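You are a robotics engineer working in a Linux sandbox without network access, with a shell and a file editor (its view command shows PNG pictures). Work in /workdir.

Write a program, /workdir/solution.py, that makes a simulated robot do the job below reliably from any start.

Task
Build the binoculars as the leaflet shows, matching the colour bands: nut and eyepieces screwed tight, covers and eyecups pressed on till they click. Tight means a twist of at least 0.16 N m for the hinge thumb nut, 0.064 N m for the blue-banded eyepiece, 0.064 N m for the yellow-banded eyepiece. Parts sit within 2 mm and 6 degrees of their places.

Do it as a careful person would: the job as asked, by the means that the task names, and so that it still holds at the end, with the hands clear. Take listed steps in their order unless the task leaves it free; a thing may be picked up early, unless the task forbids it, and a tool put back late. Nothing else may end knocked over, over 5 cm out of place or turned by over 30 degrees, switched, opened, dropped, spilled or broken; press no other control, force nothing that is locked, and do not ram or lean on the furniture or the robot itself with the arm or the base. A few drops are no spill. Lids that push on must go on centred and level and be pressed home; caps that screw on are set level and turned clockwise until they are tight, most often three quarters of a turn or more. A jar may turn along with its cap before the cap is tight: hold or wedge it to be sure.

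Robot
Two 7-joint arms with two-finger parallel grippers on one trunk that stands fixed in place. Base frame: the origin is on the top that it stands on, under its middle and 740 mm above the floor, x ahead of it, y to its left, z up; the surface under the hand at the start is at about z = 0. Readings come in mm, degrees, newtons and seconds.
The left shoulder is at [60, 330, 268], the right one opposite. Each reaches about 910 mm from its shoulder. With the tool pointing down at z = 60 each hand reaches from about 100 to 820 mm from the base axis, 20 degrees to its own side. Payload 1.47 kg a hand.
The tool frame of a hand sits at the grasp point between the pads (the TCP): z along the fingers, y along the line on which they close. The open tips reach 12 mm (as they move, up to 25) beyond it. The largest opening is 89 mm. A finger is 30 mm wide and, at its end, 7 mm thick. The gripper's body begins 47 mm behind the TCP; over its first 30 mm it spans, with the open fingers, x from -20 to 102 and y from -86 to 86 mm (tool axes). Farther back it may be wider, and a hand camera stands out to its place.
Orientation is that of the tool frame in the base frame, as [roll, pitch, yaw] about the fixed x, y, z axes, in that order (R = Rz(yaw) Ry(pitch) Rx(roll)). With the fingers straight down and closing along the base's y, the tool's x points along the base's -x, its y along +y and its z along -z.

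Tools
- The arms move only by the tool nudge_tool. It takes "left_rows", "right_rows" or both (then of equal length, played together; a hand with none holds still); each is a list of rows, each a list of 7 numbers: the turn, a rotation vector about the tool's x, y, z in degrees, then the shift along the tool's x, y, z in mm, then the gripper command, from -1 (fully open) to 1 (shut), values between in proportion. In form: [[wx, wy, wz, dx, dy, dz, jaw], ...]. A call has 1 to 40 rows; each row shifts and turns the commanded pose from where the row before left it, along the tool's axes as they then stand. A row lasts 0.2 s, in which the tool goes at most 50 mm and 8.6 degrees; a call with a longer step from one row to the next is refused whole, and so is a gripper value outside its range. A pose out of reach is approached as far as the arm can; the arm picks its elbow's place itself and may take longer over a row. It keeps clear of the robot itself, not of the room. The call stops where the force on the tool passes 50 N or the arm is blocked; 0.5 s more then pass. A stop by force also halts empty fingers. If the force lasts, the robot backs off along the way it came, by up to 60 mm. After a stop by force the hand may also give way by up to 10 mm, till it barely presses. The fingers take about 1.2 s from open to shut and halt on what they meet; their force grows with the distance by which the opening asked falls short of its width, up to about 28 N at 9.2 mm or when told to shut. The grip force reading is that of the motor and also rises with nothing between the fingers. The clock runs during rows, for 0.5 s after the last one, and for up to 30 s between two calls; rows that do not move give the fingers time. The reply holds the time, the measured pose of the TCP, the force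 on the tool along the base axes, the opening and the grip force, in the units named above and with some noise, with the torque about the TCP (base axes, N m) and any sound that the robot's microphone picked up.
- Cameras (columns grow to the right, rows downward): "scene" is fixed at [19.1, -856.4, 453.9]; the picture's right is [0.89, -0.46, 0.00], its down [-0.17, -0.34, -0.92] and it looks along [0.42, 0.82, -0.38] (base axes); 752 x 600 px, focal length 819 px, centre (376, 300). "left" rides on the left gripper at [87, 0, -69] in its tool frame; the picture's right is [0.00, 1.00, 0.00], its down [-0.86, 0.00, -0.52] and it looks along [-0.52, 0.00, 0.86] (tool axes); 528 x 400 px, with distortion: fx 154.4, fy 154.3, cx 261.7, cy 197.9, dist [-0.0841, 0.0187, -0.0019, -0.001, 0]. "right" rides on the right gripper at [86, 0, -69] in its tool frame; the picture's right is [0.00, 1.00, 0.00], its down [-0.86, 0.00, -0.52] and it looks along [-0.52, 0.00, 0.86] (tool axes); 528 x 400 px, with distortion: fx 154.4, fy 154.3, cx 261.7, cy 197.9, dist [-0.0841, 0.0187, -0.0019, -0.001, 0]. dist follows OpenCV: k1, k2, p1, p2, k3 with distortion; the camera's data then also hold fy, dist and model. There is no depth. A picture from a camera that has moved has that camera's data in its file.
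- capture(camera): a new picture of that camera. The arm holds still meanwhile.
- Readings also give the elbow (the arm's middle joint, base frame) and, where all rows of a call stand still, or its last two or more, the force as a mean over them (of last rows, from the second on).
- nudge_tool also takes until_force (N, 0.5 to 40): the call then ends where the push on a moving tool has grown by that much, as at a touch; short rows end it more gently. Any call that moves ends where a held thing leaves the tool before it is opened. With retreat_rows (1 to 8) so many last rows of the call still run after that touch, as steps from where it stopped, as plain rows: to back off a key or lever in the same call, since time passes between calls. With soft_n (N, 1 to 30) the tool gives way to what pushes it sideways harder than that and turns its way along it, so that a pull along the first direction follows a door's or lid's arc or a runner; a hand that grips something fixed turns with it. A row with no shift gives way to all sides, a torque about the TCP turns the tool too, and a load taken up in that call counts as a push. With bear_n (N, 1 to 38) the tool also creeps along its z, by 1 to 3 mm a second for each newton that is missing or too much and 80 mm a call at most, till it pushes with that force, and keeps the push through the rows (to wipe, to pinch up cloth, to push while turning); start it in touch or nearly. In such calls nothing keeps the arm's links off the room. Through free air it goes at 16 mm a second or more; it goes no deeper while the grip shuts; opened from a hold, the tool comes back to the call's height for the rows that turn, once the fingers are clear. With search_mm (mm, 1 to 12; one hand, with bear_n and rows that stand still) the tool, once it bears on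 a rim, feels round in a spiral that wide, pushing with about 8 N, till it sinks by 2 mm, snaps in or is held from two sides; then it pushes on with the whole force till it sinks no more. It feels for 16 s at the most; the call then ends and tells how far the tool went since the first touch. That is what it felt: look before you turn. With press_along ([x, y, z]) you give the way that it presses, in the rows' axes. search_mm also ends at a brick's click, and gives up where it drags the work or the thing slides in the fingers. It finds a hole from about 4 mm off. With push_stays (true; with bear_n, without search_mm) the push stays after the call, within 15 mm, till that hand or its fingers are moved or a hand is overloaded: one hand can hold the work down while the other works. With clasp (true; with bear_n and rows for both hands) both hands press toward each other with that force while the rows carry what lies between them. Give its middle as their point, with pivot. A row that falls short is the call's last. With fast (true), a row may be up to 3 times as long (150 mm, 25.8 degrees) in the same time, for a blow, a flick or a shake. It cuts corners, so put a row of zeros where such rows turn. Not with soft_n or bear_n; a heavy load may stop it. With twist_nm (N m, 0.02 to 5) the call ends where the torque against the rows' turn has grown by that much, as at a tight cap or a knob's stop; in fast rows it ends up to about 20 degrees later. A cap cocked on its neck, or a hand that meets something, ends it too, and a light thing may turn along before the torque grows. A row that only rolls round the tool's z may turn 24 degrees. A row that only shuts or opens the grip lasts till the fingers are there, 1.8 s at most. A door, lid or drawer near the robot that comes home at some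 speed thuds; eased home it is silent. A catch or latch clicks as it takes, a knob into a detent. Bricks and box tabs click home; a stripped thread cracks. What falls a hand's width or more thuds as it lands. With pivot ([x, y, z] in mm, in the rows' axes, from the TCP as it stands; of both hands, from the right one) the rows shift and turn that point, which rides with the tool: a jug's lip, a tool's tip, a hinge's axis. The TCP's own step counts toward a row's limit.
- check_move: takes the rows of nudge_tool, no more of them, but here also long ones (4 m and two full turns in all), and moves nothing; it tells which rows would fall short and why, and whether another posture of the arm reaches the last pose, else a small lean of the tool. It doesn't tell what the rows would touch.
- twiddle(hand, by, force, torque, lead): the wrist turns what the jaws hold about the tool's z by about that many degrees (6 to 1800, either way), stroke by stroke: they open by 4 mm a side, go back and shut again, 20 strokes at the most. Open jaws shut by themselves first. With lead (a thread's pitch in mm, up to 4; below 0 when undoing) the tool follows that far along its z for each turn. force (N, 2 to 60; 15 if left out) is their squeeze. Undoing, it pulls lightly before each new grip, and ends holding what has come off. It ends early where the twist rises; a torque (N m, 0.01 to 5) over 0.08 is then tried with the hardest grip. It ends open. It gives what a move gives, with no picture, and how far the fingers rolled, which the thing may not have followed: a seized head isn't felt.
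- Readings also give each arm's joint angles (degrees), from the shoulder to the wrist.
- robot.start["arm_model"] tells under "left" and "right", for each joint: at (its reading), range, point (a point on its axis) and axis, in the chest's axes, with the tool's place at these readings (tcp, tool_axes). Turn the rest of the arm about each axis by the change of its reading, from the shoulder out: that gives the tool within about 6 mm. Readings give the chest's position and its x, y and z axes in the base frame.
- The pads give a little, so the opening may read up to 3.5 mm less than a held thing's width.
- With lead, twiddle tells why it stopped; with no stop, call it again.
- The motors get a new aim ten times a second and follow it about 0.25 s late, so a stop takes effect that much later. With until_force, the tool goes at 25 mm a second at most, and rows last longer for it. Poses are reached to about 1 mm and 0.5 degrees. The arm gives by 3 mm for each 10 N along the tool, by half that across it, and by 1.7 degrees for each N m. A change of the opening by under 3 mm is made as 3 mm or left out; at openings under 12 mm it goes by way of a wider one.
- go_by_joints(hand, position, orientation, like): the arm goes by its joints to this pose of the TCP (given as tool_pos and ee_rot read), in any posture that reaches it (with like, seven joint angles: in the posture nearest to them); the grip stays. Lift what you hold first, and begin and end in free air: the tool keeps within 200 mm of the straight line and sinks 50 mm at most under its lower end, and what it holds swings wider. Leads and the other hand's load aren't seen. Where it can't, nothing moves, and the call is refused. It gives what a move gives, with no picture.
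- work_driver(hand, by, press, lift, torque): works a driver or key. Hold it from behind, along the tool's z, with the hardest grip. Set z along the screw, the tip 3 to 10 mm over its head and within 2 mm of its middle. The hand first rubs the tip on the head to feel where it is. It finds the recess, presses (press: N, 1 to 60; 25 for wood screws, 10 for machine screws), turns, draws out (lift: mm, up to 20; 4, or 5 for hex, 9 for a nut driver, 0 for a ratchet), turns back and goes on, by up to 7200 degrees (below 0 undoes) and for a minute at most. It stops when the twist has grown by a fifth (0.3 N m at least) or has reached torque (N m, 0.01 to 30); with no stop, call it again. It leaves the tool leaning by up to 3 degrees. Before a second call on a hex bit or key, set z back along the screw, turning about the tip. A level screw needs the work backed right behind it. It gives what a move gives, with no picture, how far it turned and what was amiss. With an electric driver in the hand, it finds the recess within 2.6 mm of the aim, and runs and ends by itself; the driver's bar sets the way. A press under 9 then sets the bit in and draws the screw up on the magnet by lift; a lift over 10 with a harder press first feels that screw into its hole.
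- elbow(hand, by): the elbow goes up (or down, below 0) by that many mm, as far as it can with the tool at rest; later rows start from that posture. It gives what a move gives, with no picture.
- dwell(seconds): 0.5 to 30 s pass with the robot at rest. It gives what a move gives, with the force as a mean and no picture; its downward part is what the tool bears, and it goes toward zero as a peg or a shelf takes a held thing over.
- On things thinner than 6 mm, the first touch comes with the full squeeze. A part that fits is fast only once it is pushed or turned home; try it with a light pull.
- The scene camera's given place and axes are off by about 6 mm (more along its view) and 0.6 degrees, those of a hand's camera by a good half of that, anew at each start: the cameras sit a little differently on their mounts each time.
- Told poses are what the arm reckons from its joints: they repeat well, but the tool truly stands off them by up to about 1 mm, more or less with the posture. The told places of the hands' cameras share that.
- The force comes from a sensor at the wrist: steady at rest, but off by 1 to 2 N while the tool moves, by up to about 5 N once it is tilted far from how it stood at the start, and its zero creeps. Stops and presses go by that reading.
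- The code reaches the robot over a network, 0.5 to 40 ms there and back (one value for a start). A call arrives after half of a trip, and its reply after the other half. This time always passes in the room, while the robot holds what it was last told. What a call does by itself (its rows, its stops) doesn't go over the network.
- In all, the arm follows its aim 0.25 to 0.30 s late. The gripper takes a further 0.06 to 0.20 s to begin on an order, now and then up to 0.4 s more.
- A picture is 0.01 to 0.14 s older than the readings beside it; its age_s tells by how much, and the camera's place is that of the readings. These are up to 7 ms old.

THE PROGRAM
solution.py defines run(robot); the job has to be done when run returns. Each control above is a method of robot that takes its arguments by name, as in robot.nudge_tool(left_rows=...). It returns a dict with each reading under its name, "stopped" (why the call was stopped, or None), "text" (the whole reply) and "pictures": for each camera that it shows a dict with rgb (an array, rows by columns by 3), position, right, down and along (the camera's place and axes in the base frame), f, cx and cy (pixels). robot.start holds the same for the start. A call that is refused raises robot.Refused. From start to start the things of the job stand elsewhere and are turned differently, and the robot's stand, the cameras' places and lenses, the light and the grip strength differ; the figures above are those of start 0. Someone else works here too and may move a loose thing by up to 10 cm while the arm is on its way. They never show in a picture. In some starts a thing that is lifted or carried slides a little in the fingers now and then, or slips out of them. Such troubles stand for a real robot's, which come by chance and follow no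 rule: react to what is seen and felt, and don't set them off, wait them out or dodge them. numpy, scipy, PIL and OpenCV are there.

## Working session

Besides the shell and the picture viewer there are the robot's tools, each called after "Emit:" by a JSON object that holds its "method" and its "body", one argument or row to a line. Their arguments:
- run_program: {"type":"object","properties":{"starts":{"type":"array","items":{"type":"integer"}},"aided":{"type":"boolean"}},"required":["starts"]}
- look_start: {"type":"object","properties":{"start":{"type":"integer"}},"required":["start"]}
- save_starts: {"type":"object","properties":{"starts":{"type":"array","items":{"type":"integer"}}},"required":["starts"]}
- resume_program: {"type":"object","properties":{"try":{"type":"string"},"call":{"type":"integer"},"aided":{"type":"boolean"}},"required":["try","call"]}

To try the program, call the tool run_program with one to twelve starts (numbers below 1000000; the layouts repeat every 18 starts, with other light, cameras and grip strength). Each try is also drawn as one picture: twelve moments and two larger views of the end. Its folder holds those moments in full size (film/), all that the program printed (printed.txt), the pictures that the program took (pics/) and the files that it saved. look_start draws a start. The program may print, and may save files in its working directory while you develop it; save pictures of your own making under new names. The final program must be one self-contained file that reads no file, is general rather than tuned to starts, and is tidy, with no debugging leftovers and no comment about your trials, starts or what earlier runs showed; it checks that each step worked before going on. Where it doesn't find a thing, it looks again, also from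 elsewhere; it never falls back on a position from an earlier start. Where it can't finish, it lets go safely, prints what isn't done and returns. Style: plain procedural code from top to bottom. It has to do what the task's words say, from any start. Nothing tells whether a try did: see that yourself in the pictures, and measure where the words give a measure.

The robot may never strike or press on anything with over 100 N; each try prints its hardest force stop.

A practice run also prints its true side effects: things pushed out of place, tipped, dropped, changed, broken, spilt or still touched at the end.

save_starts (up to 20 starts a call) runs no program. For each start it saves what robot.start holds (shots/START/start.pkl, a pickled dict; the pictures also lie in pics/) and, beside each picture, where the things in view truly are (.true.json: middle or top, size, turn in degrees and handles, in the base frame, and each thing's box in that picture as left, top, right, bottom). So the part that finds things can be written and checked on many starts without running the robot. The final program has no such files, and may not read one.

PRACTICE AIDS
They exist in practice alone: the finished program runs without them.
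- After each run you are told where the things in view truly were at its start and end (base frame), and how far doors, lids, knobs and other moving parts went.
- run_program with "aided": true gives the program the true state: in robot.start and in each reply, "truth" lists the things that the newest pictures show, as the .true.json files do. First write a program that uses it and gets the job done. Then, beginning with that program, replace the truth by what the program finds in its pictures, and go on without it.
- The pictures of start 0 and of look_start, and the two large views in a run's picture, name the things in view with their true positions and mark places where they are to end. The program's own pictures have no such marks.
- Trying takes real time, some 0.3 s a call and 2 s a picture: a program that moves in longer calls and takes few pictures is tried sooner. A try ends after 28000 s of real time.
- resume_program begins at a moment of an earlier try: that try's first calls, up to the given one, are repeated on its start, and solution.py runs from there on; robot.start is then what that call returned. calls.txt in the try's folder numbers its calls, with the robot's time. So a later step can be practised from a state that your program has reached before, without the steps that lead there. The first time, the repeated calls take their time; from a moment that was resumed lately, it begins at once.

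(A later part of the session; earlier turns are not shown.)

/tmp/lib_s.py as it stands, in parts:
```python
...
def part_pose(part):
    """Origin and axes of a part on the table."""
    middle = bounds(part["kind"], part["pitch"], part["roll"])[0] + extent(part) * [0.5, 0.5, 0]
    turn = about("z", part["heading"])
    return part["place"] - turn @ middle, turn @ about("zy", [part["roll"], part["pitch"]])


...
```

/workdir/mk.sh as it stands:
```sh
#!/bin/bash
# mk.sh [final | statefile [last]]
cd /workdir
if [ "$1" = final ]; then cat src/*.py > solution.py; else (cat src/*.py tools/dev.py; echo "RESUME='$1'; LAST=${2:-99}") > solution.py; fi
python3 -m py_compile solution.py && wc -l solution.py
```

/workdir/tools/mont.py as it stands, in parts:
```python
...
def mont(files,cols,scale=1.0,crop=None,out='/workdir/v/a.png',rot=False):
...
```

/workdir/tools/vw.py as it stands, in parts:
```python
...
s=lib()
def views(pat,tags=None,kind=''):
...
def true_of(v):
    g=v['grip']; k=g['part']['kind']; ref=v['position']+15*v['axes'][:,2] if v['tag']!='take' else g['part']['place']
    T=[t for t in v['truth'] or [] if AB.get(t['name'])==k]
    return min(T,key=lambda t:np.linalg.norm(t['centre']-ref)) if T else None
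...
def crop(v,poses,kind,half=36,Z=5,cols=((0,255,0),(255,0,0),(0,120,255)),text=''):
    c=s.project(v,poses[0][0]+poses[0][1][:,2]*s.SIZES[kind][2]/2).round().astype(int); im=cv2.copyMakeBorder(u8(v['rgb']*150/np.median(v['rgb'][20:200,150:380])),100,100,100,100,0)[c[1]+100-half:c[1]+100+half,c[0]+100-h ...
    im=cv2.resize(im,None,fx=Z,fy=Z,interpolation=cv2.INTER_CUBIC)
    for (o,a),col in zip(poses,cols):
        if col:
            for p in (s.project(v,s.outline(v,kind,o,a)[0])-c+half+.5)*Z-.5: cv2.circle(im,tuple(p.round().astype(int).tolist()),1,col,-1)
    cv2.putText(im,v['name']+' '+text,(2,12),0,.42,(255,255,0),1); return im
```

```bash
cd /workdir/tools; cat > t12.py <<'E'
from vw import *
ims=[]
for v in views('032*207',('take',),'nut'):
    t=true_of(v)
    if not t: continue
    p=dict(v['grip']['part'],place=np.array(t['centre'])*[1,1,0],pitch=0,roll=0); q=dict(v['grip']['part'],pitch=0,roll=0)
    print(v['name'],t['centre'],t['tilt'],q['place'])
    ims.append(crop(v,[s.part_pose(p),s.part_pose(q)],'nut',half=32,Z=4,cols=((0,255,0),(255,0,0))))
mont(ims[:8],4)
E
python3 t12.py
```

```text
207:0116 [251.0, -139.0, 7.0] 0 [ 256.63 -139.14    0.  ]
207:0206 [102.0, -214.0, 12.0] 87 [  98.52 -219.8     0.  ]
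207:0265 [103.0, -218.0, 12.0] 87 [  97.25 -219.77    0.  ]
207:0327 [104.0, -215.0, 12.0] 90 [  99.91 -220.71    0.  ]
207:0437 [106.0, -214.0, 12.0] 90 [ 102.59 -217.59    0.  ]
207:0506 [108.0, -213.0, 12.0] 90 [ 105.95 -219.63    0.  ]
207:0603 [109.0, -213.0, 12.0] 90 [ 107.86 -218.99    0.  ]
```

```bash
cd /workdir; ./mk.sh /workdir/runs/032_start209/state0697.pk 99; grep -n "do_step" runs/032_start209/log.txt | cut -c1-150
```

```text
1623 solution.py
75:@68 172s do_step collar [ 0.  0. 72.] 105 -> True cpu1
101:@87 201s do_step red ring [ 0.  0. 86.] 105 -> True cpu1
179:@156 351s do_step nut [  0.    0.  103.3] 105 -> True cpu1
205:@175 381s do_step mounted prism [-1.2 35.8 63. ] 89 -> True cpu1
232:@195 422s do_step mounted prism [ -1.2 -35.8  63. ] 89 -> True cpu1
290:@242 499s do_step bare prism [ 9.  45.8 83. ] 88 -> True cpu4
350:@291 566s do_step bare prism [  9.  -45.8  83. ] 88 -> True cpu4
419:@346 672s do_step blue cover [ 0.  46.  59.2] 104 -> True cpu5
546:@458 900s do_step yellow cover [  0.  -46.   59.2] 104 -> True cpu30
664:@559 1058s do_step blue eyepiece [-11.  36. 123.] 129 -> True cpu8
762:@640 1212s do_step yellow eyepiece [-11. -36. 123.] 129 -> True cpu4
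797:@668 1258s do_step dioptre ring [-11.  36. 129.] 146 -> True cpu1
833:@697 1310s do_step dioptre ring [-11. -36. 129.] 146 -> True cpu1
877:@731 1362s do_step eyecup [-11.  36. 141.] 146 -> True cpu1
953:@793 1449s do_step eyecup [-11. -36. 141.] 146 -> True cpu3
```

Emit:
{"method": "resume_program", "body": {
  "try": "032_start209",
  "call": 697,
  "aided": true
}}

```text
start 209: the program ran to its end; ended at 1447 s after 101 calls; force stops 0; side effects: none; picture: runs/035_start209/film.png
truly, at the start (base frame, mm): hinge collar middle [339.0, 98.0, 7.0], turned 178.0 degrees; red hinge ring middle [231.0, -319.0, 5.0], turned 1.0 degrees; mounted prism middle [254.0, 182.0, 10.0], turned -36.0 degrees; bare prism middle [48.0, 103.0, 10.0], turned 39.0 degrees; dioptre ring middle [317.0, 330.0, 5.0], turned 166.0 degrees; mounted prism middle [151.0, -51.0, 10.0], turned 74.0 degrees; bare prism middle [229.0, -457.0, 10.0], turned -47.0 degrees; dioptre ring middle [365.0, -415.0, 5.0], turned 144.0 degrees; hinge thumb nut middle [428.0, -90.0, 7.0], turned 127.0 degrees; blue-banded prism cover middle [448.0, 250.0, 29.0], turned 141.0 degrees; blue-banded eyepiece middle [167.0, 12.0, 12.0], turned -54.0 degrees; rubber eyecup middle [235.0, 82.0, 9.0], turned 172.0 degrees; yellow-banded prism cover middle [329.0, -234.0, 29.0], turned 72.0 degrees; yellow-banded eyepiece middle [342.0, 20.0, 12.0], turned 113.0 degrees; rubber eyecup middle [114.0, -131.0, 9.0], turned 178.0 degrees; binocular body middle [266.0, -50.0, 57.0], turned -90.0 degrees
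truly, at the end (base frame, mm): red hinge ring middle [266.0, -50.0, 91.0], turned -135.0 degrees; dioptre ring middle [255.0, -86.0, 134.0], turned 31.0 degrees; dioptre ring middle [255.0, -14.0, 134.0], turned 173.0 degrees; hinge thumb nut middle [266.0, -50.0, 103.0], turned 157.0 degrees; blue-banded prism cover middle [266.0, -4.0, 94.0], turned -90.0 degrees; blue-banded eyepiece middle [255.0, -14.0, 127.0], turned -146.0 degrees; rubber eyecup middle [255.0, -86.0, 149.0], turned 47.0 degrees; yellow-banded prism cover middle [266.0, -96.0, 94.0], turned -90.0 degrees; yellow-banded eyepiece middle [255.0, -86.0, 127.0], turned 177.0 degrees; rubber eyecup middle [255.0, -14.0, 149.0], turned 44.0 degrees; binocular body middle [266.0, -50.0, 57.0], turned -90.0 degrees; binocular leaflet middle [584.0, -75.0, 133.0], turned -94.0 degrees
```

```bash
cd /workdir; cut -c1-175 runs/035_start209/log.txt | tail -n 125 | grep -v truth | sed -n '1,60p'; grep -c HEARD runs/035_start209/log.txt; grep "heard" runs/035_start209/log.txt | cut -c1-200
```

```text
      699 1315s r nudge23 [ 248.6 -658.6  320.8] [-60.2   0.1   0.2] F [ 0.2 -0.5  1.5] M [0.03, 0.03, 0.02] gap 45.5 q [-46 -20 -12 121  -4  78   4] 
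@700 1315s choose_grip eyecup [-11.  36. 141.] [0] -> <left seat eyecup [ 114.2 -130.9] 0 spec[45  0  0  4  0] c0.4> cpu1
      701 1317s l nudge1 [249.8 658.7 319.9] [60.  -0.2  0. ] F [-0.1  0.2  0.3] M [-0.02, 0.0, 0.0] gap 46.5 
      702 1325s l nudge36 [ 113.5 -130.6  102.4] [45.1  0.2 -0.1] F [-0.2  0.6 -0.1] M [-0.08, -0.02, 0.0] gap 46.5 q [ 25  18  60 127 -23  46 145] 
@703 1325s look_at <left seat eyecup [ 114. -131.] 0 spec[45  0  0  4  0] c0.4> -> True cpu0
     looked <eyecup [ 114. -131.] 0 fit0.98 sup0.65>
      704 1326s l nudge3 [ 114.7 -130.7   86.2] [45.1  0.2 -0.1] F [-0.2  0.4  0. ] M [-0.04, -0.02, 0.0] gap 46.5 
      705 1328s l nudge3 until=4.00 [ 114.7 -131.3   60. ] [45.1  0.2 -0.1] F [-0.1  0.5  0.3] M [-0.07, -0.02, 0.0] gap 46.5 
     measured <eyecup [ 114.1 -130.9] 0 fit0.98 sup0.62>
      707 1329s l nudge3 until=4.00 [ 114.8 -130.9   47.8] [45.1  0.2 -0.1] F [-0.2  0.6  0. ] M [-0.08, -0.03, 0.0] gap 46.5 
      708 1331s l nudge7 until=4.00 [ 114.4 -130.7   28.4] [45.1  0.2 -0.1] F [-0.2  0.5  0.2] M [-0.07, -0.02, 0.01] gap 46.5 
      709 1332s l nudge1 [ 115.  -131.2   29.3] [44.9  0.1  0. ] F [0.5 0.4 1.1] M [-0.02, 0.01, 0.0] gap 28.1 
@710 1332s take <left seat eyecup [ 114.1 -130.9] 0 spec[45  0  0  4  0] c0.4 held[-0.5  0.  29.5]> -> True cpu0
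      712 1333s l nudge3 [ 114.8 -130.8   44. ] [44.8  0.1  0. ] F [-0.3  0.4 -0.5] M [-0.04, -0.04, 0.0] gap 28.1 
      713 1338s l nudge23 [255.6 -14.3 188.5] [-90.1  -0.1  -0.1] F [ 0.   0.3 -0.3] M [-0.03, 0.01, 0.0] gap 27.7 q [-36  46 109 132 -46  73   7] 
      715 1340s l nudge3 until=4.00 [254.6 -14.4 179.9] [-90.1  -0.1  -0.1] F [0.  0.1 0.1] M [-0.01, 0.01, 0.0] gap 27.7 
      716 1342s l nudge14 until=2.50 [254.5 -14.2 171.3] [-90.   -0.1  -0.1] F [-0.1  0.4  0.3] M [-0.04, -0.01, 0.01] gap 33.7 STOP stopped in row 11 (left hand): the force o
@716 1342s feel_in <left seat eyecup [ 114.1 -130.9] 0 spec[45  0  0  4  0] c0.4 held[-0.5  0.  29.5]> [254.7 -14.2 170.3] [-89.9  -0.    0. ] 5.00 -> True cpu0
      717 1343s l nudge2 [254.7 -14.7 171.2] [-90.  -0.   0.] F [-0.4  1.6  4.7] M [0.02, 0.01, 0.0] gap 33.7 
      718 1344s l nudge2 [254.8 -14.6 171.2] [-90.1   0.1  -0.1] F [-1.2  1.1  6.4] M [0.01, 0.0, 0.01] gap 33.7 
      719 1346s l nudge3 [254.8 -14.6 171.2] [-90.1   0.1  -0.1] F [-0.1  1.3  2.8] M [-0.02, 0.03, 0.0] gap 33.7 
@719 1346s push left 5 1 -> None cpu0
      721 1347s l nudge1 [254.6 -14.9 170. ] [-90.1   0.1  -0.1] F [ 0.   0.4 -0.3] M [-0.06, 0.02, 0.0] gap 46.9 
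      722 1348s l nudge5 [254.6 -14.1 225. ] [-90.1   0.1  -0.1] F [-0.1  0.4 -0.2] M [-0.06, -0.01, -0.01] gap 46.9 
      723 1349s l nudge1 [254.6 -14.2 225. ] [-90.1   0.1  -0.1] F [ 0.   0.5 -0.5] M [-0.06, 0.0, -0.01] gap 24.1 
      725 1351s l nudge3 [254.9 -13.6 184. ] [-90.1  -0.   -0.1] F [-0.3  0.3 -0.2] M [-0.05, -0.05, 0.0] gap 24.1 
      726 1352s l nudge2 until=4.00 [254.6 -13.6 188.5] [-90.1   0.1   0. ] F [0.1 0.5 0. ] M [-0.07, 0.02, -0.01] gap 24.1 
      727 1354s l nudge11 until=2.50 [254.9 -13.9 184. ] [-90.1   0.1  -0.1] F [-0.1  0.4  0.2] M [-0.02, 0.0, -0.01] gap 24.1 STOP stopped in row 7 (left hand): the force on 
@727 1354s touch_top left [254.7 -13.7 158.8] (90 -90) 24 -> 0.33 cpu0
      728 1355s l nudge2 [254.4 -14.2 183.9] [-90.    0.1   0. ] F [0.2 1.1 4.2] M [0.02, -0.03, 0.0] gap 24.1 
      729 1356s l nudge2 [255.  -14.2 183.8] [-90.1   0.2   0. ] F [-0.5  1.7  8.3] M [0.04, 0.03, 0.01] gap 24.1 
      730 1357s l nudge2 [254.8 -14.3 183.8] [-90.    0.2   0. ] F [ 0.1  3.  12.7] M [0.09, 0.08, 0.0] gap 24.1 
      731 1358s l nudge2 [255.  -14.2 183.7] [-90.    0.3   0. ] F [-0.6  2.7 16.1] M [0.09, 0.06, 0.0] gap 24.4 
      732 1358s l nudge2 [255.2 -14.2 183.5] [-90.1   0.4   0. ] F [-0.7  4.5 20.6] M [0.17, 0.14, -0.01] gap 24.8  heard: pop
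      733 1360s l nudge2 [255.  -14.3 183.5] [-90.    0.4   0. ] F [-0.2  4.5 22.5] M [0.19, 0.06, -0.01] gap 24.8  heard: snap
      734 1360s l nudge2 [255.  -13.8 183.3] [-90.1   0.5   0. ] F [-0.4  4.2 26. ] M [0.16, 0.09, -0.01] gap 24.8 
      735 1361s l nudge2 [255.2 -13.6 182.8] [-90.1   0.7   0. ] F [-1.3  3.1 28.3] M [0.08, 0.06, 0.01] gap 25.1  heard: snap
      736 1362s l nudge3 [254.7 -12.7 182.7] [-90.1   0.8   0. ] F [-0.6 -3.8 11.9] M [-0.11, 0.05, 0.02] gap 24.4 
@736 1362s push left 40 1 -> None cpu0
      737 1364s l nudge4 [254.3 -10.5 208.5] [-90.    0.3   0. ] F [-0.1  0.2  0. ] M [-0.02, -0.01, -0.01] gap 24.1 STOP stopped in row 4 (left hand): the held thing left the
      738 1365s l nudge5 [254.2 -12.7 227.7] [-90.    0.8  -0.2] F [ 0.   0.1 -0.4] M [-0.01, 0.01, -0.01] gap 24.1 
@738 1365s press_home left eyecup [-11.  36. 141.] 1 -> None cpu0
@738 1365s fasten <left seat eyecup [ 114.1 -130.9] 0 spec[45  0  0  4  0] c0.4 held[-0.5  0.  29.5]> [-11.  36. 141.] 0.00 1 -> True cpu0
@738 1365s do_step eyecup [-11.  36. 141.] 146 -> True cpu2
      740 1373s l nudge25 [250.6 659.4 320.4] [60.   0.  -0.3] F [-0.1  0.2 -0.1] M [-0.01, -0.01, -0.01] gap 24.1 q [-154   53  124  118  -41   97   39] 
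      741 1376s l go_by0 [250.3 659.3 320. ] [59.9 -0.3  0. ] F [-0.1  0.1 -0.4] M [0.01, 0.0, -0.01] gap 24.1 q [-58 -19  -1 121   0  78   0] 
@742 1376s choose_grip eyecup [-11. -36. 141.] [0] -> <right move eyecup [235.3  81.8] 0 spec[ 90. -15.   0.   9.   0.] c2.7> cpu2
      743 1377s r nudge1 [ 249.2 -658.5  320.4] [-60.2   0.1   0.1] F [ 0.2 -0.6  1.3] M [0.05, 0.02, 0.02] gap 45.5 
      744 1384s r nudge31 [237.3  81.9 102. ] [ 89.9 -14.9   0. ] F [ 0.  -0.7  1.9] M [0.13, -0.01, 0.02] gap 45.5 q [ 26  22  47 116 -23  65  -5] 
@745 1384s look_at <right move eyecup [235.6  81.2] 0 spec[ 90. -15.   0.   9.   0.] c2.7> -> True cpu0
     looked <eyecup [235.6  81.2] 0 fit0.99 sup0.68>
      746 1385s r nudge3 [235.5  79.5  89. ] [ 89.9 -14.9   0. ] F [ 0.3 -0.8  1.6] M [0.13, 0.03, 0.01] gap 45.5 
      747 1387s r nudge3 until=4.00 [235.9  79.3  63.3] [ 89.8 -15.    0. ] F [ 0.  -0.6  2.2] M [0.14, -0.01, 0.02] gap 45.5 
     measured <eyecup [235.6  81.2] 0 fit0.99 sup0.68>
      749 1388s r nudge4 until=4.00 [235.7  80.1  50.9] [ 89.9 -14.9   0. ] F [-0.2 -0.8  1.9] M [0.15, -0.03, 0.03] gap 45.5 
      750 1390s r nudge5 until=4.00 [236.4  80.2  36.3] [ 89.8 -14.9  -0.1] F [-0.4 -0.7  1.7] M [0.13, -0.07, 0.05] gap 45.5 
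      751 1391s r nudge1 [236.4  80.6  36.9] [ 89.9 -14.8  -0.1] F [-0.1  0.8  3.6] M [0.08, -0.03, 0.03] gap 28.1 
@752 1391s take <right move eyecup [235.6  81.2] 0 spec[ 90. -15.   0.   9.   0.] c2.7 held[ 9.9 -0.1 35.3]> -> True cpu0
      SHORT right row 4, 5, 6 (row 4: the arm would meet the other arm; short by 8.0 mm and 1.0 degrees; no clear posture reaches the last pose from here; it does with the too
      755 1393s r nudge3 [236.2  79.7  51.3] [ 89.8 -14.9  -0.1] F [-0.1 -0.8  1.9] M [0.15, -0.03, 0.02] gap 28.1 
0
      732 1358s l nudge2 [255.2 -14.2 183.5] [-90.1   0.4   0. ] F [-0.7  4.5 20.6] M [0.17, 0.14, -0.01] gap 24.8  heard: pop
      733 1360s l nudge2 [255.  -14.3 183.5] [-90.    0.4   0. ] F [-0.2  4.5 22.5] M [0.19, 0.06, -0.01] gap 24.8  heard: snap
      735 1361s l nudge2 [255.2 -13.6 182.8] [-90.1   0.7   0. ] F [-1.3  3.1 28.3] M [0.08, 0.06, 0.01] gap 25.1  heard: snap
      796 1445s r nudge2 [255.4 -85.4 182.7] [-90.   -0.1  -0.1] F [-1.8 -3.9 18.3] M [-0.02, 0.24, 0.02] gap 24.8  heard: snap
```

```bash
cd /workdir; ./mk.sh; cat tools/st.sh tools/lg.sh; df -h /workdir | tail -1; du -sh runs
```

```text
1623 solution.py
#!/bin/bash
# st.sh run from to : traced steps only, short
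/workdir/tools/lg.sh $1 ${2:-0} ${3:-99999} 260 | grep -E '^@|left the tool|thud|crack|Traceback|Error' | grep -vE 'look_at.*True|fasten.*True' | sed -E 's/ cpu[0-9]+//; s/\.0\b//g; s/ c[0-9.]+( held\[[^]]*\])?>/>/; s/(feel_in|screw_tight|fasten|take_back|put_down|take|look_at) <[^>]*>.*->/\1 ->/; s/choose_grip.*-> /choose /; s/ F \[.*STOP/ STOP/' | cut -c1-${4:-120}
#!/bin/bash
# lg.sh run from to  (call numbers)
awk -v a=$2 -v b=$3 '{n=$1; sub("@","",n)} n ~ /^[0-9]+$/ {c=n+0} c>=a && c<=b' /workdir/runs/$1/log.txt | sed -E 's/ +/ /g; s/\[ /[/g; s/\. /.0 /g; s/-0\.0( |\])/0\1/g; s/nudge/n/; s/until=([0-9.]+)0/u\1/' | cut -c1-${4:-175}
/dev/vda        252G  7.8G   74G  10% /
6.0G	runs
```

Emit:
{"method": "run_program", "body": {
  "starts": [306,307,309,310,312,313,314,319,320,321,322,323],
  "aided": true
}}

```text
start 306: the program ran to its end; ended at 1341 s after 729 calls; force stops 0; side effects: none; picture: runs/036_start306/film.png
truly, at the start (base frame, mm): hinge collar middle [410.0, 177.0, 7.0], turned 132.0 degrees; red hinge ring middle [388.0, -234.0, 5.0], turned -170.0 degrees; mounted prism middle [215.0, 195.0, 10.0], turned -47.0 degrees; bare prism middle [333.0, 180.0, 10.0], turned -53.0 degrees; dioptre ring middle [255.0, 339.0, 5.0], turned 156.0 degrees; mounted prism middle [393.0, -154.0, 10.0], turned 120.0 degrees; bare prism middle [404.0, -423.0, 10.0], turned -170.0 degrees; dioptre ring middle [410.0, -327.0, 5.0], turned -97.0 degrees; hinge thumb nut middle [112.0, -84.0, 7.0], turned -93.0 degrees; blue-banded prism cover middle [407.0, 16.0, 29.0], turned -116.0 degrees; blue-banded eyepiece middle [334.0, -171.0, 12.0], turned 135.0 degrees; rubber eyecup middle [108.0, 204.0, 9.0], turned -23.0 degrees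; yellow-banded prism cover middle [277.0, -363.0, 29.0], turned 39.0 degrees; yellow-banded eyepiece middle [182.0, -222.0, 12.0], turned -157.0 degrees; rubber eyecup middle [429.0, -89.0, 9.0], turned 156.0 degrees; binocular body middle [316.0, -50.0, 57.0], turned -90.0 degrees
truly, at the end (base frame, mm): hinge collar middle [317.0, -50.0, 79.0], turned -79.0 degrees; red hinge ring middle [317.0, -49.0, 91.0], turned 99.0 degrees; mounted prism middle [315.0, -14.0, 73.0], turned 0.0 degrees; bare prism middle [325.0, -96.0, 93.0], turned 89.0 degrees; dioptre ring middle [305.0, -85.0, 134.0], turned -144.0 degrees; mounted prism middle [315.0, -86.0, 73.0], turned 180.0 degrees; bare prism middle [325.0, -4.0, 93.0], turned 90.0 degrees; hinge thumb nut middle [316.0, -50.0, 103.0], turned -51.0 degrees; blue-banded prism cover middle [316.0, -4.0, 94.0], turned -90.0 degrees; blue-banded eyepiece middle [305.0, -14.0, 128.0], turned -94.0 degrees; rubber eyecup middle [305.0, -85.0, 149.0], turned 39.0 degrees; yellow-banded prism cover middle [316.0, -95.0, 94.0], turned -91.0 degrees; yellow-banded eyepiece middle [305.0, -85.0, 127.0], turned -104.0 degrees; rubber eyecup middle [305.0, -14.0, 149.0], turned -161.0 degrees
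The binoculars are built.

start 307: the program ran to its end; ended at 1233 s after 698 calls; force stops 0; side effects: none; picture: runs/036_start307/film.png
truly, at the start (base frame, mm): hinge collar middle [411.0, 106.0, 7.0], turned -173.0 degrees; red hinge ring middle [243.0, -137.0, 5.0], turned -106.0 degrees; mounted prism middle [230.0, 337.0, 10.0], turned 45.0 degrees; bare prism middle [339.0, 224.0, 10.0], turned 158.0 degrees; dioptre ring middle [451.0, 231.0, 5.0], turned 139.0 degrees; mounted prism middle [170.0, 33.0, 10.0], turned -142.0 degrees; bare prism middle [488.0, -194.0, 10.0], turned -122.0 degrees; dioptre ring middle [182.0, -310.0, 5.0], turned 130.0 degrees; hinge thumb nut middle [297.0, -175.0, 7.0], turned 153.0 degrees; blue-banded prism cover middle [449.0, 393.0, 29.0], turned 72.0 degrees; blue-banded eyepiece middle [232.0, 123.0, 12.0], turned 79.0 degrees; rubber eyecup middle [405.0, -119.0, 9.0], turned -32.0 degrees; yellow-banded prism cover middle [365.0, -356.0, 29.0], turned 43.0 degrees; yellow-banded eyepiece middle [174.0, -132.0, 12.0], turned -62.0 degrees; rubber eyecup middle [397.0, -37.0, 9.0], turned 160.0 degrees; binocular body middle [316.0, 0.0, 57.0], turned -90.0 degrees
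truly, at the end (base frame, mm): dioptre ring middle [305.0, 36.0, 134.0], turned -162.0 degrees; dioptre ring middle [304.0, -37.0, 134.0], turned 40.0 degrees; blue-banded prism cover middle [315.0, 46.0, 94.0], turned -90.0 degrees; blue-banded eyepiece middle [304.0, 36.0, 128.0], turned 98.0 degrees; rubber eyecup middle [304.0, 36.0, 149.0], turned 45.0 degrees; yellow-banded prism cover middle [315.0, -46.0, 94.0], turned -90.0 degrees; yellow-banded eyepiece middle [304.0, -36.0, 128.0], turned 87.0 degrees; rubber eyecup middle [304.0, -36.0, 149.0], turned 74.0 degrees
The binoculars are built.

start 309: the program ran to its end; ended at 1255 s after 741 calls; force stops 0; side effects: bn body tipped; picture: runs/036_start309/film.png
truly, at the start (base frame, mm): hinge collar middle [278.0, 322.0, 7.0], turned -72.0 degrees; red hinge ring middle [255.0, -103.0, 5.0], turned -45.0 degrees; mounted prism middle [306.0, 200.0, 10.0], turned 52.0 degrees; bare prism middle [243.0, -25.0, 10.0], turned -73.0 degrees; dioptre ring middle [417.0, 47.0, 5.0], turned 89.0 degrees; mounted prism middle [411.0, -133.0, 10.0], turned -16.0 degrees; bare prism middle [369.0, 175.0, 10.0], turned -106.0 degrees; dioptre ring middle [312.0, -75.0, 5.0], turned 164.0 degrees; hinge thumb nut middle [444.0, 195.0, 7.0], turned -5.0 degrees; blue-banded prism cover middle [440.0, 297.0, 29.0], turned 29.0 degrees; blue-banded eyepiece middle [174.0, 345.0, 12.0], turned -127.0 degrees; rubber eyecup middle [332.0, 294.0, 9.0], turned 22.0 degrees; yellow-banded prism cover middle [317.0, -307.0, 29.0], turned -47.0 degrees; yellow-banded eyepiece middle [176.0, 20.0, 12.0], turned -174.0 degrees; rubber eyecup middle [420.0, -239.0, 9.0], turned -68.0 degrees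; binocular body middle [316.0, 50.0, 57.0], turned -90.0 degrees
truly, at the end (base frame, mm): hinge collar middle [419.0, -209.0, 31.0], turned 13.0 degrees; red hinge ring middle [424.0, -220.0, 32.0], turned 18.0 degrees; mounted prism middle [439.0, 439.0, 10.0], turned -74.0 degrees; bare prism middle [243.0, -25.0, 10.0], turned -73.0 degrees; dioptre ring middle [417.0, 47.0, 5.0], turned 89.0 degrees; mounted prism middle [460.0, -381.0, 10.0], turned 82.0 degrees; bare prism middle [369.0, 175.0, 10.0], turned -106.0 degrees; dioptre ring middle [312.0, -75.0, 5.0], turned 164.0 degrees; hinge thumb nut middle [429.0, -231.0, 33.0], turned 37.0 degrees; blue-banded prism cover middle [440.0, 297.0, 29.0], turned 29.0 degrees; blue-banded eyepiece middle [174.0, 345.0, 12.0], turned -127.0 degrees; rubber eyecup middle [332.0, 294.0, 9.0], turned 22.0 degrees; yellow-banded prism cover middle [317.0, -307.0, 29.0], turned -47.0 degrees; yellow-banded eyepiece middle [176.0, 20.0, 12.0], turned -174.0 degrees; rubber eyecup middle [420.0, -239.0, 9.0], turned -68.0 degrees; ribbed grip ring middle [355.0, -890.0, 13.0], turned -90.0 degrees
Not fitted: mounted prism, mounted prism, bare prism, bare prism, blue cover, yellow cover, blue eyepiece, yellow eyepiece, dioptre ring, dioptre ring, eyecup, eyecup

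start 310: the program ran to its end; ended at 1585 s after 868 calls; force stops 0; side effects: none; picture: runs/036_start310/film.png
truly, at the start (base frame, mm): hinge collar middle [217.0, -200.0, 7.0], turned 4.0 degrees; red hinge ring middle [405.0, -108.0, 5.0], turned -47.0 degrees; mounted prism middle [463.0, -37.0, 10.0], turned 5.0 degrees; bare prism middle [234.0, 309.0, 10.0], turned 17.0 degrees; dioptre ring middle [161.0, 273.0, 5.0], turned -77.0 degrees; mounted prism middle [149.0, -93.0, 10.0], turned -170.0 degrees; bare prism middle [503.0, -353.0, 10.0], turned 169.0 degrees; dioptre ring middle [238.0, -11.0, 5.0], turned 16.0 degrees; hinge thumb nut middle [234.0, -271.0, 7.0], turned -14.0 degrees; blue-banded prism cover middle [125.0, 93.0, 29.0], turned -156.0 degrees; blue-banded eyepiece middle [386.0, -187.0, 12.0], turned 15.0 degrees; rubber eyecup middle [224.0, 97.0, 9.0], turned 158.0 degrees; yellow-banded prism cover middle [412.0, -277.0, 29.0], turned 27.0 degrees; yellow-banded eyepiece middle [359.0, 121.0, 12.0], turned 90.0 degrees; rubber eyecup middle [327.0, -230.0, 9.0], turned -19.0 degrees; binocular body middle [316.0, -50.0, 57.0], turned -90.0 degrees
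truly, at the end (base frame, mm): red hinge ring middle [316.0, -49.0, 91.0], turned -126.0 degrees; dioptre ring middle [305.0, -86.0, 134.0], turned -136.0 degrees; dioptre ring middle [306.0, -14.0, 134.0], turned -125.0 degrees; hinge thumb nut middle [316.0, -50.0, 103.0], turned 139.0 degrees; blue-banded prism cover middle [316.0, -4.0, 94.0], turned -90.0 degrees; blue-banded eyepiece middle [305.0, -14.0, 127.0], turned -116.0 degrees; rubber eyecup middle [305.0, -14.0, 149.0], turned -161.0 degrees; yellow-banded prism cover middle [316.0, -96.0, 94.0], turned -90.0 degrees; yellow-banded eyepiece middle [305.0, -86.0, 128.0], turned 176.0 degrees; rubber eyecup middle [305.0, -86.0, 149.0], turned -105.0 degrees
The binoculars are built.

start 312: the program ran to its end; ended at 1637 s after 867 calls; force stops 0; side effects: none; picture: runs/036_start312/film.png
truly, at the start (base frame, mm): hinge collar middle [408.0, 288.0, 7.0], turned -179.0 degrees; red hinge ring middle [455.0, -289.0, 5.0], turned -103.0 degrees; mounted prism middle [300.0, 325.0, 10.0], turned 154.0 degrees; bare prism middle [350.0, 247.0, 10.0], turned -68.0 degrees; dioptre ring middle [188.0, 60.0, 5.0], turned -89.0 degrees; mounted prism middle [373.0, -114.0, 10.0], turned -8.0 degrees; bare prism middle [276.0, -259.0, 10.0], turned -37.0 degrees; dioptre ring middle [391.0, -231.0, 5.0], turned 97.0 degrees; hinge thumb nut middle [425.0, -128.0, 7.0], turned 9.0 degrees; blue-banded prism cover middle [76.0, 176.0, 29.0], turned -98.0 degrees; blue-banded eyepiece middle [266.0, 196.0, 12.0], turned 86.0 degrees; rubber eyecup middle [377.0, 24.0, 9.0], turned -148.0 degrees; yellow-banded prism cover middle [193.0, -293.0, 29.0], turned 104.0 degrees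; yellow-banded eyepiece middle [152.0, -65.0, 12.0], turned -119.0 degrees; binocular leaflet middle [575.0, -17.0, 133.0], turned -84.0 degrees; binocular body middle [266.0, 0.0, 57.0], turned -90.0 degrees
truly, at the end (base frame, mm): dioptre ring middle [255.0, -37.0, 134.0], turned 9.0 degrees; dioptre ring middle [256.0, 36.0, 134.0], turned -98.0 degrees; blue-banded prism cover middle [266.0, 45.0, 94.0], turned -90.0 degrees; blue-banded eyepiece middle [255.0, 36.0, 127.0], turned -4.0 degrees; rubber eyecup middle [255.0, -36.0, 149.0], turned 124.0 degrees; yellow-banded prism cover middle [266.0, -47.0, 94.0], turned -90.0 degrees; yellow-banded eyepiece middle [255.0, -36.0, 127.0], turned -170.0 degrees; rubber eyecup middle [255.0, 36.0, 149.0], turned 122.0 degrees; ribbed grip ring middle [305.0, -940.0, 13.0], turned -90.0 degrees
The binoculars are built.

start 313: the program ran to its end; ended at 1506 s after 822 calls; force stops 0; side effects: none; picture: runs/036_start313/film.png
truly, at the start (base frame, mm): hinge collar middle [505.0, 273.0, 7.0], turned 122.0 degrees; red hinge ring middle [270.0, -156.0, 5.0], turned -97.0 degrees; mounted prism middle [283.0, 15.0, 10.0], turned 0.0 degrees; bare prism middle [96.0, 28.0, 10.0], turned 149.0 degrees; dioptre ring middle [282.0, 244.0, 5.0], turned 157.0 degrees; mounted prism middle [394.0, -344.0, 10.0], turned -176.0 degrees; bare prism middle [33.0, -168.0, 10.0], turned -109.0 degrees; dioptre ring middle [345.0, -150.0, 5.0], turned 83.0 degrees; hinge thumb nut middle [321.0, 139.0, 7.0], turned -63.0 degrees; blue-banded prism cover middle [201.0, 356.0, 29.0], turned -108.0 degrees; blue-banded eyepiece middle [163.0, 233.0, 12.0], turned 54.0 degrees; rubber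 eyecup middle [133.0, 159.0, 9.0], turned 153.0 degrees; yellow-banded prism cover middle [339.0, -242.0, 29.0], turned 108.0 degrees; yellow-banded eyepiece middle [119.0, -188.0, 12.0], turned -93.0 degrees; rubber eyecup middle [284.0, -339.0, 9.0], turned 41.0 degrees; binocular leaflet middle [520.0, -66.0, 133.0], turned -96.0 degrees
truly, at the end (base frame, mm): red hinge ring middle [216.0, 0.0, 91.0], turned 11.0 degrees; dioptre ring middle [205.0, -36.0, 134.0], turned -158.0 degrees; dioptre ring middle [205.0, 36.0, 134.0], turned -126.0 degrees; hinge thumb nut middle [216.0, 0.0, 103.0], turned 14.0 degrees; blue-banded prism cover middle [216.0, 46.0, 94.0], turned -90.0 degrees; blue-banded eyepiece middle [205.0, 36.0, 127.0], turned 88.0 degrees; rubber eyecup middle [205.0, -36.0, 149.0], turned 35.0 degrees; yellow-banded prism cover middle [216.0, -46.0, 94.0], turned -90.0 degrees; yellow-banded eyepiece middle [205.0, -36.0, 127.0], turned 142.0 degrees; rubber eyecup middle [205.0, 36.0, 149.0], turned -95.0 degrees; ribbed grip ring middle [255.0, -940.0, 13.0], turned -90.0 degrees
The binoculars are built.

start 314: the program ran to its end; ended at 2194 s after 1312 calls; force stops 0; side effects: none; picture: runs/036_start314/film.png
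truly, at the start (base frame, mm): hinge collar middle [241.0, 367.0, 7.0], turned 144.0 degrees; red hinge ring middle [228.0, -17.0, 5.0], turned -30.0 degrees; mounted prism middle [113.0, 17.0, 10.0], turned 27.0 degrees; bare prism middle [121.0, 166.0, 10.0], turned -69.0 degrees; dioptre ring middle [311.0, 278.0, 5.0], turned -80.0 degrees; mounted prism middle [304.0, 106.0, 10.0], turned 13.0 degrees; bare prism middle [351.0, 197.0, 10.0], turned -46.0 degrees; dioptre ring middle [335.0, -171.0, 5.0], turned -19.0 degrees; hinge thumb nut middle [282.0, -240.0, 7.0], turned -151.0 degrees; blue-banded prism cover middle [206.0, 471.0, 29.0], turned 151.0 degrees; blue-banded eyepiece middle [284.0, 12.0, 12.0], turned -74.0 degrees; rubber eyecup middle [120.0, 81.0, 9.0], turned -80.0 degrees; yellow-banded prism cover middle [138.0, -167.0, 29.0], turned -15.0 degrees; yellow-banded eyepiece middle [292.0, -82.0, 12.0], turned 119.0 degrees; rubber eyecup middle [258.0, -178.0, 9.0], turned -108.0 degrees; binocular leaflet middle [506.0, 33.0, 133.0], turned -93.0 degrees
truly, at the end (base frame, mm): red hinge ring middle [215.0, 99.0, 91.0], turned 32.0 degrees; dioptre ring middle [311.0, 278.0, 5.0], turned -80.0 degrees; dioptre ring middle [335.0, -171.0, 5.0], turned -19.0 degrees; hinge thumb nut middle [215.0, 99.0, 103.0], turned -138.0 degrees; blue-banded prism cover middle [215.0, 145.0, 94.0], turned -90.0 degrees; blue-banded eyepiece middle [204.0, 135.0, 128.0], turned 92.0 degrees; rubber eyecup middle [120.0, 81.0, 9.0], turned -80.0 degrees; yellow-banded prism cover middle [216.0, 54.0, 95.0], turned -90.0 degrees; yellow-banded eyepiece middle [160.0, -100.0, 18.0], turned 9.0 degrees; rubber eyecup middle [258.0, -178.0, 9.0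], turned -108.0 degrees; ribbed grip ring middle [255.0, -840.0, 13.0], turned -90.0 degrees; sealed lens paper pack middle [560.0, -720.0, 23.0], turned -85.0 degrees
Not fitted: yellow eyepiece, dioptre ring, dioptre ring, eyecup, eyecup

start 319: the program ran to its end; ended at 1482 s after 795 calls; force stops 0; side effects: none; picture: runs/036_start319/film.png
truly, at the start (base frame, mm): hinge collar middle [505.0, 243.0, 7.0], turned -115.0 degrees; red hinge ring middle [473.0, 198.0, 5.0], turned 173.0 degrees; mounted prism middle [368.0, 176.0, 10.0], turned 95.0 degrees; bare prism middle [202.0, 162.0, 10.0], turned -153.0 degrees; dioptre ring middle [286.0, 171.0, 5.0], turned -118.0 degrees; mounted prism middle [219.0, 59.0, 10.0], turned -4.0 degrees; bare prism middle [383.0, -175.0, 10.0], turned -79.0 degrees; dioptre ring middle [240.0, -48.0, 5.0], turned -43.0 degrees; hinge thumb nut middle [214.0, -133.0, 7.0], turned 114.0 degrees; blue-banded prism cover middle [432.0, 82.0, 29.0], turned 64.0 degrees; blue-banded eyepiece middle [581.0, 266.0, 12.0], turned -9.0 degrees; rubber eyecup middle [258.0, 370.0, 9.0], turned 155.0 degrees; yellow-banded prism cover middle [461.0, -235.0, 29.0], turned -2.0 degrees; yellow-banded eyepiece middle [454.0, -52.0, 12.0], turned 96.0 degrees; rubber eyecup middle [95.0, -123.0, 9.0], turned 28.0 degrees; binocular body middle [316.0, 50.0, 57.0], turned -90.0 degrees
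truly, at the end (base frame, mm): red hinge ring middle [316.0, 50.0, 91.0], turned 51.0 degrees; dioptre ring middle [306.0, 14.0, 134.0], turned 158.0 degrees; dioptre ring middle [305.0, 86.0, 134.0], turned 63.0 degrees; hinge thumb nut middle [316.0, 50.0, 103.0], turned -151.0 degrees; blue-banded prism cover middle [316.0, 96.0, 94.0], turned -90.0 degrees; blue-banded eyepiece middle [305.0, 86.0, 127.0], turned 174.0 degrees; rubber eyecup middle [305.0, 14.0, 149.0], turned 65.0 degrees; yellow-banded prism cover middle [316.0, 4.0, 94.0], turned -90.0 degrees; yellow-banded eyepiece middle [305.0, 14.0, 127.0], turned -169.0 degrees; rubber eyecup middle [305.0, 86.0, 149.0], turned -92.0 degrees; ribbed grip ring middle [355.0, -890.0, 13.0], turned -90.0 degrees
The binoculars are built.

start 320: the program ran to its end; ended at 1754 s after 899 calls; force stops 0; side effects: none; picture: runs/036_start320/film.png
truly, at the start (base frame, mm): hinge collar middle [391.0, 149.0, 7.0], turned -24.0 degrees; red hinge ring middle [403.0, -181.0, 5.0], turned 150.0 degrees; mounted prism middle [301.0, 224.0, 10.0], turned -94.0 degrees; bare prism middle [344.0, 329.0, 10.0], turned 34.0 degrees; dioptre ring middle [196.0, 56.0, 5.0], turned 152.0 degrees; mounted prism middle [391.0, 39.0, 10.0], turned 173.0 degrees; bare prism middle [374.0, 98.0, 10.0], turned -82.0 degrees; dioptre ring middle [534.0, -214.0, 5.0], turned 179.0 degrees; hinge thumb nut middle [467.0, -96.0, 7.0], turned 169.0 degrees; blue-banded prism cover middle [256.0, 412.0, 29.0], turned -49.0 degrees; blue-banded eyepiece middle [460.0, 235.0, 12.0], turned 75.0 degrees; rubber eyecup middle [149.0, 168.0, 9.0], turned -43.0 degrees; yellow-banded prism cover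 middle [206.0, -36.0, 29.0], turned -51.0 degrees; yellow-banded eyepiece middle [385.0, -67.0, 12.0], turned 147.0 degrees; rubber eyecup middle [455.0, 125.0, 9.0], turned 51.0 degrees; binocular body middle [316.0, 50.0, 57.0], turned -90.0 degrees
truly, at the end (base frame, mm): red hinge ring middle [316.0, 50.0, 91.0], turned -131.0 degrees; dioptre ring middle [305.0, 86.0, 134.0], turned 168.0 degrees; dioptre ring middle [304.0, 14.0, 134.0], turned 0.0 degrees; hinge thumb nut middle [316.0, 50.0, 103.0], turned -151.0 degrees; blue-banded prism cover middle [316.0, 96.0, 94.0], turned -90.0 degrees; blue-banded eyepiece middle [305.0, 86.0, 128.0], turned 168.0 degrees; rubber eyecup middle [305.0, 14.0, 149.0], turned 46.0 degrees; yellow-banded prism cover middle [316.0, 4.0, 94.0], turned -91.0 degrees; yellow-banded eyepiece middle [305.0, 14.0, 127.0], turned 163.0 degrees; rubber eyecup middle [305.0, 86.0, 149.0], turned -83.0 degrees; ribbed grip ring middle [355.0, -890.0, 13.0], turned -90.0 degrees
The binoculars are built.

start 321: the program ran to its end; ended at 1122 s after 470 calls; force stops 0; side effects: none; picture: runs/036_start321/film.png
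truly, at the start (base frame, mm): hinge collar middle [240.0, 219.0, 7.0], turned -105.0 degrees; red hinge ring middle [120.0, 154.0, 5.0], turned 21.0 degrees; mounted prism middle [190.0, 62.0, 10.0], turned -37.0 degrees; bare prism middle [339.0, 93.0, 10.0], turned 34.0 degrees; dioptre ring middle [115.0, 254.0, 5.0], turned -51.0 degrees; mounted prism middle [103.0, -7.0, 10.0], turned -49.0 degrees; bare prism middle [298.0, -111.0, 10.0], turned 10.0 degrees; dioptre ring middle [380.0, -179.0, 5.0], turned 86.0 degrees; hinge thumb nut middle [163.0, -70.0, 7.0], turned 126.0 degrees; blue-banded prism cover middle [334.0, 382.0, 29.0], turned -68.0 degrees; blue-banded eyepiece middle [179.0, -14.0, 12.0], turned -36.0 degrees; rubber eyecup middle [343.0, 186.0, 9.0], turned 142.0 degrees; yellow-banded prism cover middle [376.0, -26.0, 29.0], turned 37.0 degrees; yellow-banded eyepiece middle [309.0, -175.0, 12.0], turned -31.0 degrees; rubber eyecup middle [410.0, 86.0, 9.0], turned -149.0 degrees; binocular body middle [266.0, 50.0, 57.0], turned -90.0 degrees
truly, at the end (base frame, mm): red hinge ring middle [265.0, 50.0, 91.0], turned -86.0 degrees; mounted prism middle [181.0, 51.0, 11.0], turned -37.0 degrees; bare prism middle [339.0, 93.0, 10.0], turned 34.0 degrees; dioptre ring middle [115.0, 254.0, 5.0], turned -51.0 degrees; mounted prism middle [265.0, 86.0, 73.0], turned -180.0 degrees; bare prism middle [298.0, -111.0, 10.0], turned 10.0 degrees; dioptre ring middle [380.0, -179.0, 5.0], turned 86.0 degrees; hinge thumb nut middle [266.0, 50.0, 103.0], turned -11.0 degrees; blue-banded prism cover middle [334.0, 382.0, 29.0], turned -68.0 degrees; blue-banded eyepiece middle [179.0, -14.0, 12.0], turned -36.0 degrees; rubber eyecup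 middle [343.0, 186.0, 9.0], turned 142.0 degrees; yellow-banded prism cover middle [376.0, -26.0, 29.0], turned 37.0 degrees; yellow-banded eyepiece middle [309.0, -175.0, 12.0], turned -31.0 degrees; rubber eyecup middle [410.0, 86.0, 9.0], turned -149.0 degrees; ribbed grip ring middle [305.0, -890.0, 13.0], turned -90.0 degrees
Not fitted: mounted prism, bare prism, bare prism, blue cover, yellow cover, blue eyepiece, yellow eyepiece, dioptre ring, dioptre ring, eyecup, eyecup

start 322: the program ran to its end; ended at 1596 s after 1045 calls; force stops 0; side effects: none; picture: runs/036_start322/film.png
truly, at the start (base frame, mm): hinge collar middle [171.0, 252.0, 7.0], turned 169.0 degrees; red hinge ring middle [326.0, 270.0, 5.0], turned 132.0 degrees; mounted prism middle [409.0, 56.0, 10.0], turned -140.0 degrees; bare prism middle [240.0, 230.0, 10.0], turned -2.0 degrees; dioptre ring middle [143.0, 44.0, 5.0], turned -125.0 degrees; mounted prism middle [309.0, -119.0, 10.0], turned 3.0 degrees; bare prism middle [365.0, 123.0, 10.0], turned -148.0 degrees; dioptre ring middle [263.0, -17.0, 5.0], turned 121.0 degrees; hinge thumb nut middle [96.0, -114.0, 7.0], turned -95.0 degrees; blue-banded prism cover middle [99.0, 209.0, 29.0], turned 176.0 degrees; blue-banded eyepiece middle [185.0, 367.0, 12.0], turned -61.0 degrees; rubber eyecup middle [378.0, 339.0, 9.0], turned -52.0 degrees; yellow-banded prism cover middle [202.0, -279.0, 29.0], turned 78.0 degrees; yellow-banded eyepiece middle [368.0, -1.0, 12.0], turned 169.0 degrees; rubber eyecup middle [401.0, -162.0, 9.0], turned 106.0 degrees; sealed swab pack middle [615.0, 500.0, 25.0], turned -82.0 degrees
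truly, at the end (base frame, mm): red hinge ring middle [266.0, 100.0, 91.0], turned -171.0 degrees; dioptre ring middle [143.0, 44.0, 5.0], turned -125.0 degrees; dioptre ring middle [263.0, -17.0, 5.0], turned 121.0 degrees; hinge thumb nut middle [266.0, 100.0, 103.0], turned -14.0 degrees; blue-banded prism cover middle [266.0, 146.0, 94.0], turned -91.0 degrees; blue-banded eyepiece middle [255.0, 136.0, 128.0], turned -155.0 degrees; rubber eyecup middle [378.0, 339.0, 9.0], turned -52.0 degrees; yellow-banded prism cover middle [265.0, 54.0, 94.0], turned -91.0 degrees; yellow-banded eyepiece middle [159.0, -100.0, 12.0], turned 13.0 degrees; rubber eyecup middle [401.0, -162.0, 9.0], turned 106.0 degrees; ribbed grip ring middle [305.0, -840.0, 13.0], turned -90.0 degrees
Not fitted: yellow eyepiece, dioptre ring, dioptre ring, eyecup, eyecup

start 323: the program ran to its end; ended at 1372 s after 763 calls; force stops 0; side effects: none; picture: runs/036_start323/film.png
truly, at the start (base frame, mm): hinge collar middle [260.0, -54.0, 7.0], turned -160.0 degrees; red hinge ring middle [349.0, 187.0, 5.0], turned 148.0 degrees; mounted prism middle [173.0, -13.0, 10.0], turned -12.0 degrees; bare prism middle [412.0, 164.0, 10.0], turned 62.0 degrees; dioptre ring middle [425.0, -50.0, 5.0], turned 116.0 degrees; mounted prism middle [279.0, -117.0, 10.0], turned 161.0 degrees; bare prism middle [446.0, -195.0, 10.0], turned 106.0 degrees; dioptre ring middle [464.0, -313.0, 5.0], turned 124.0 degrees; hinge thumb nut middle [472.0, 22.0, 7.0], turned -45.0 degrees; blue-banded prism cover middle [553.0, 346.0, 29.0], turned -129.0 degrees; blue-banded eyepiece middle [248.0, 210.0, 12.0], turned 147.0 degrees; rubber eyecup middle [403.0, 396.0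, 9.0], turned -133.0 degrees; yellow-banded prism cover middle [315.0, -332.0, 29.0], turned -90.0 degrees; yellow-banded eyepiece middle [200.0, 65.0, 12.0], turned -41.0 degrees; rubber eyecup middle [414.0, 90.0, 9.0], turned -52.0 degrees; binocular body middle [316.0, 50.0, 57.0], turned -90.0 degrees
truly, at the end (base frame, mm): 
The binoculars are built.
```

```bash
cd /workdir; tools/st.sh 036_start309 140 330 150 | head -50
```

```text
@153 352s screw_tight -> True
@161 360s touch_top left [316.1 50.1 110.1] range(0, 360, 30) 14 -> 0.19
@162 362s do_step nut [0 0 103.3] 105 -> True
@165 368s choose <right seat mounted prism [410.5 -132.1] 165 spec[90 0 0 10.5 -6 ]>
@175 382s take -> True
@214 446s feel_in -> False
@225 463s put_down -> True
@226 463s choose <right seat mounted prism [460 -380.] -97 spec[90 0 0 10.5 6 ]>
@236 474s take -> True
@242 489s feel_in -> False
@250 504s put_down -> True
@251 504s choose <right seat mounted prism [306.2 200 ] 52 spec[270 0 0 10.5 -6 ]>
@261 520s take -> True
@267 535s feel_in -> False
@275 548s put_down -> True
@276 548s choose <right seat mounted prism [160 140.] 168 spec[270 0 0 10.5 6 ]>
@286 558s take -> True
@292 575s feel_in -> False
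@300 591s put_down -> True
@301 591s choose <right seat mounted prism [460 -380.] -97 spec[90 0 0 10.5 -6 ]>
@311 606s take -> True
@317 622s feel_in -> False
@325 637s put_down -> True
@326 637s choose <right seat mounted prism [460 -380.] -97 spec[90 0 0 10.5 6 ]>
```

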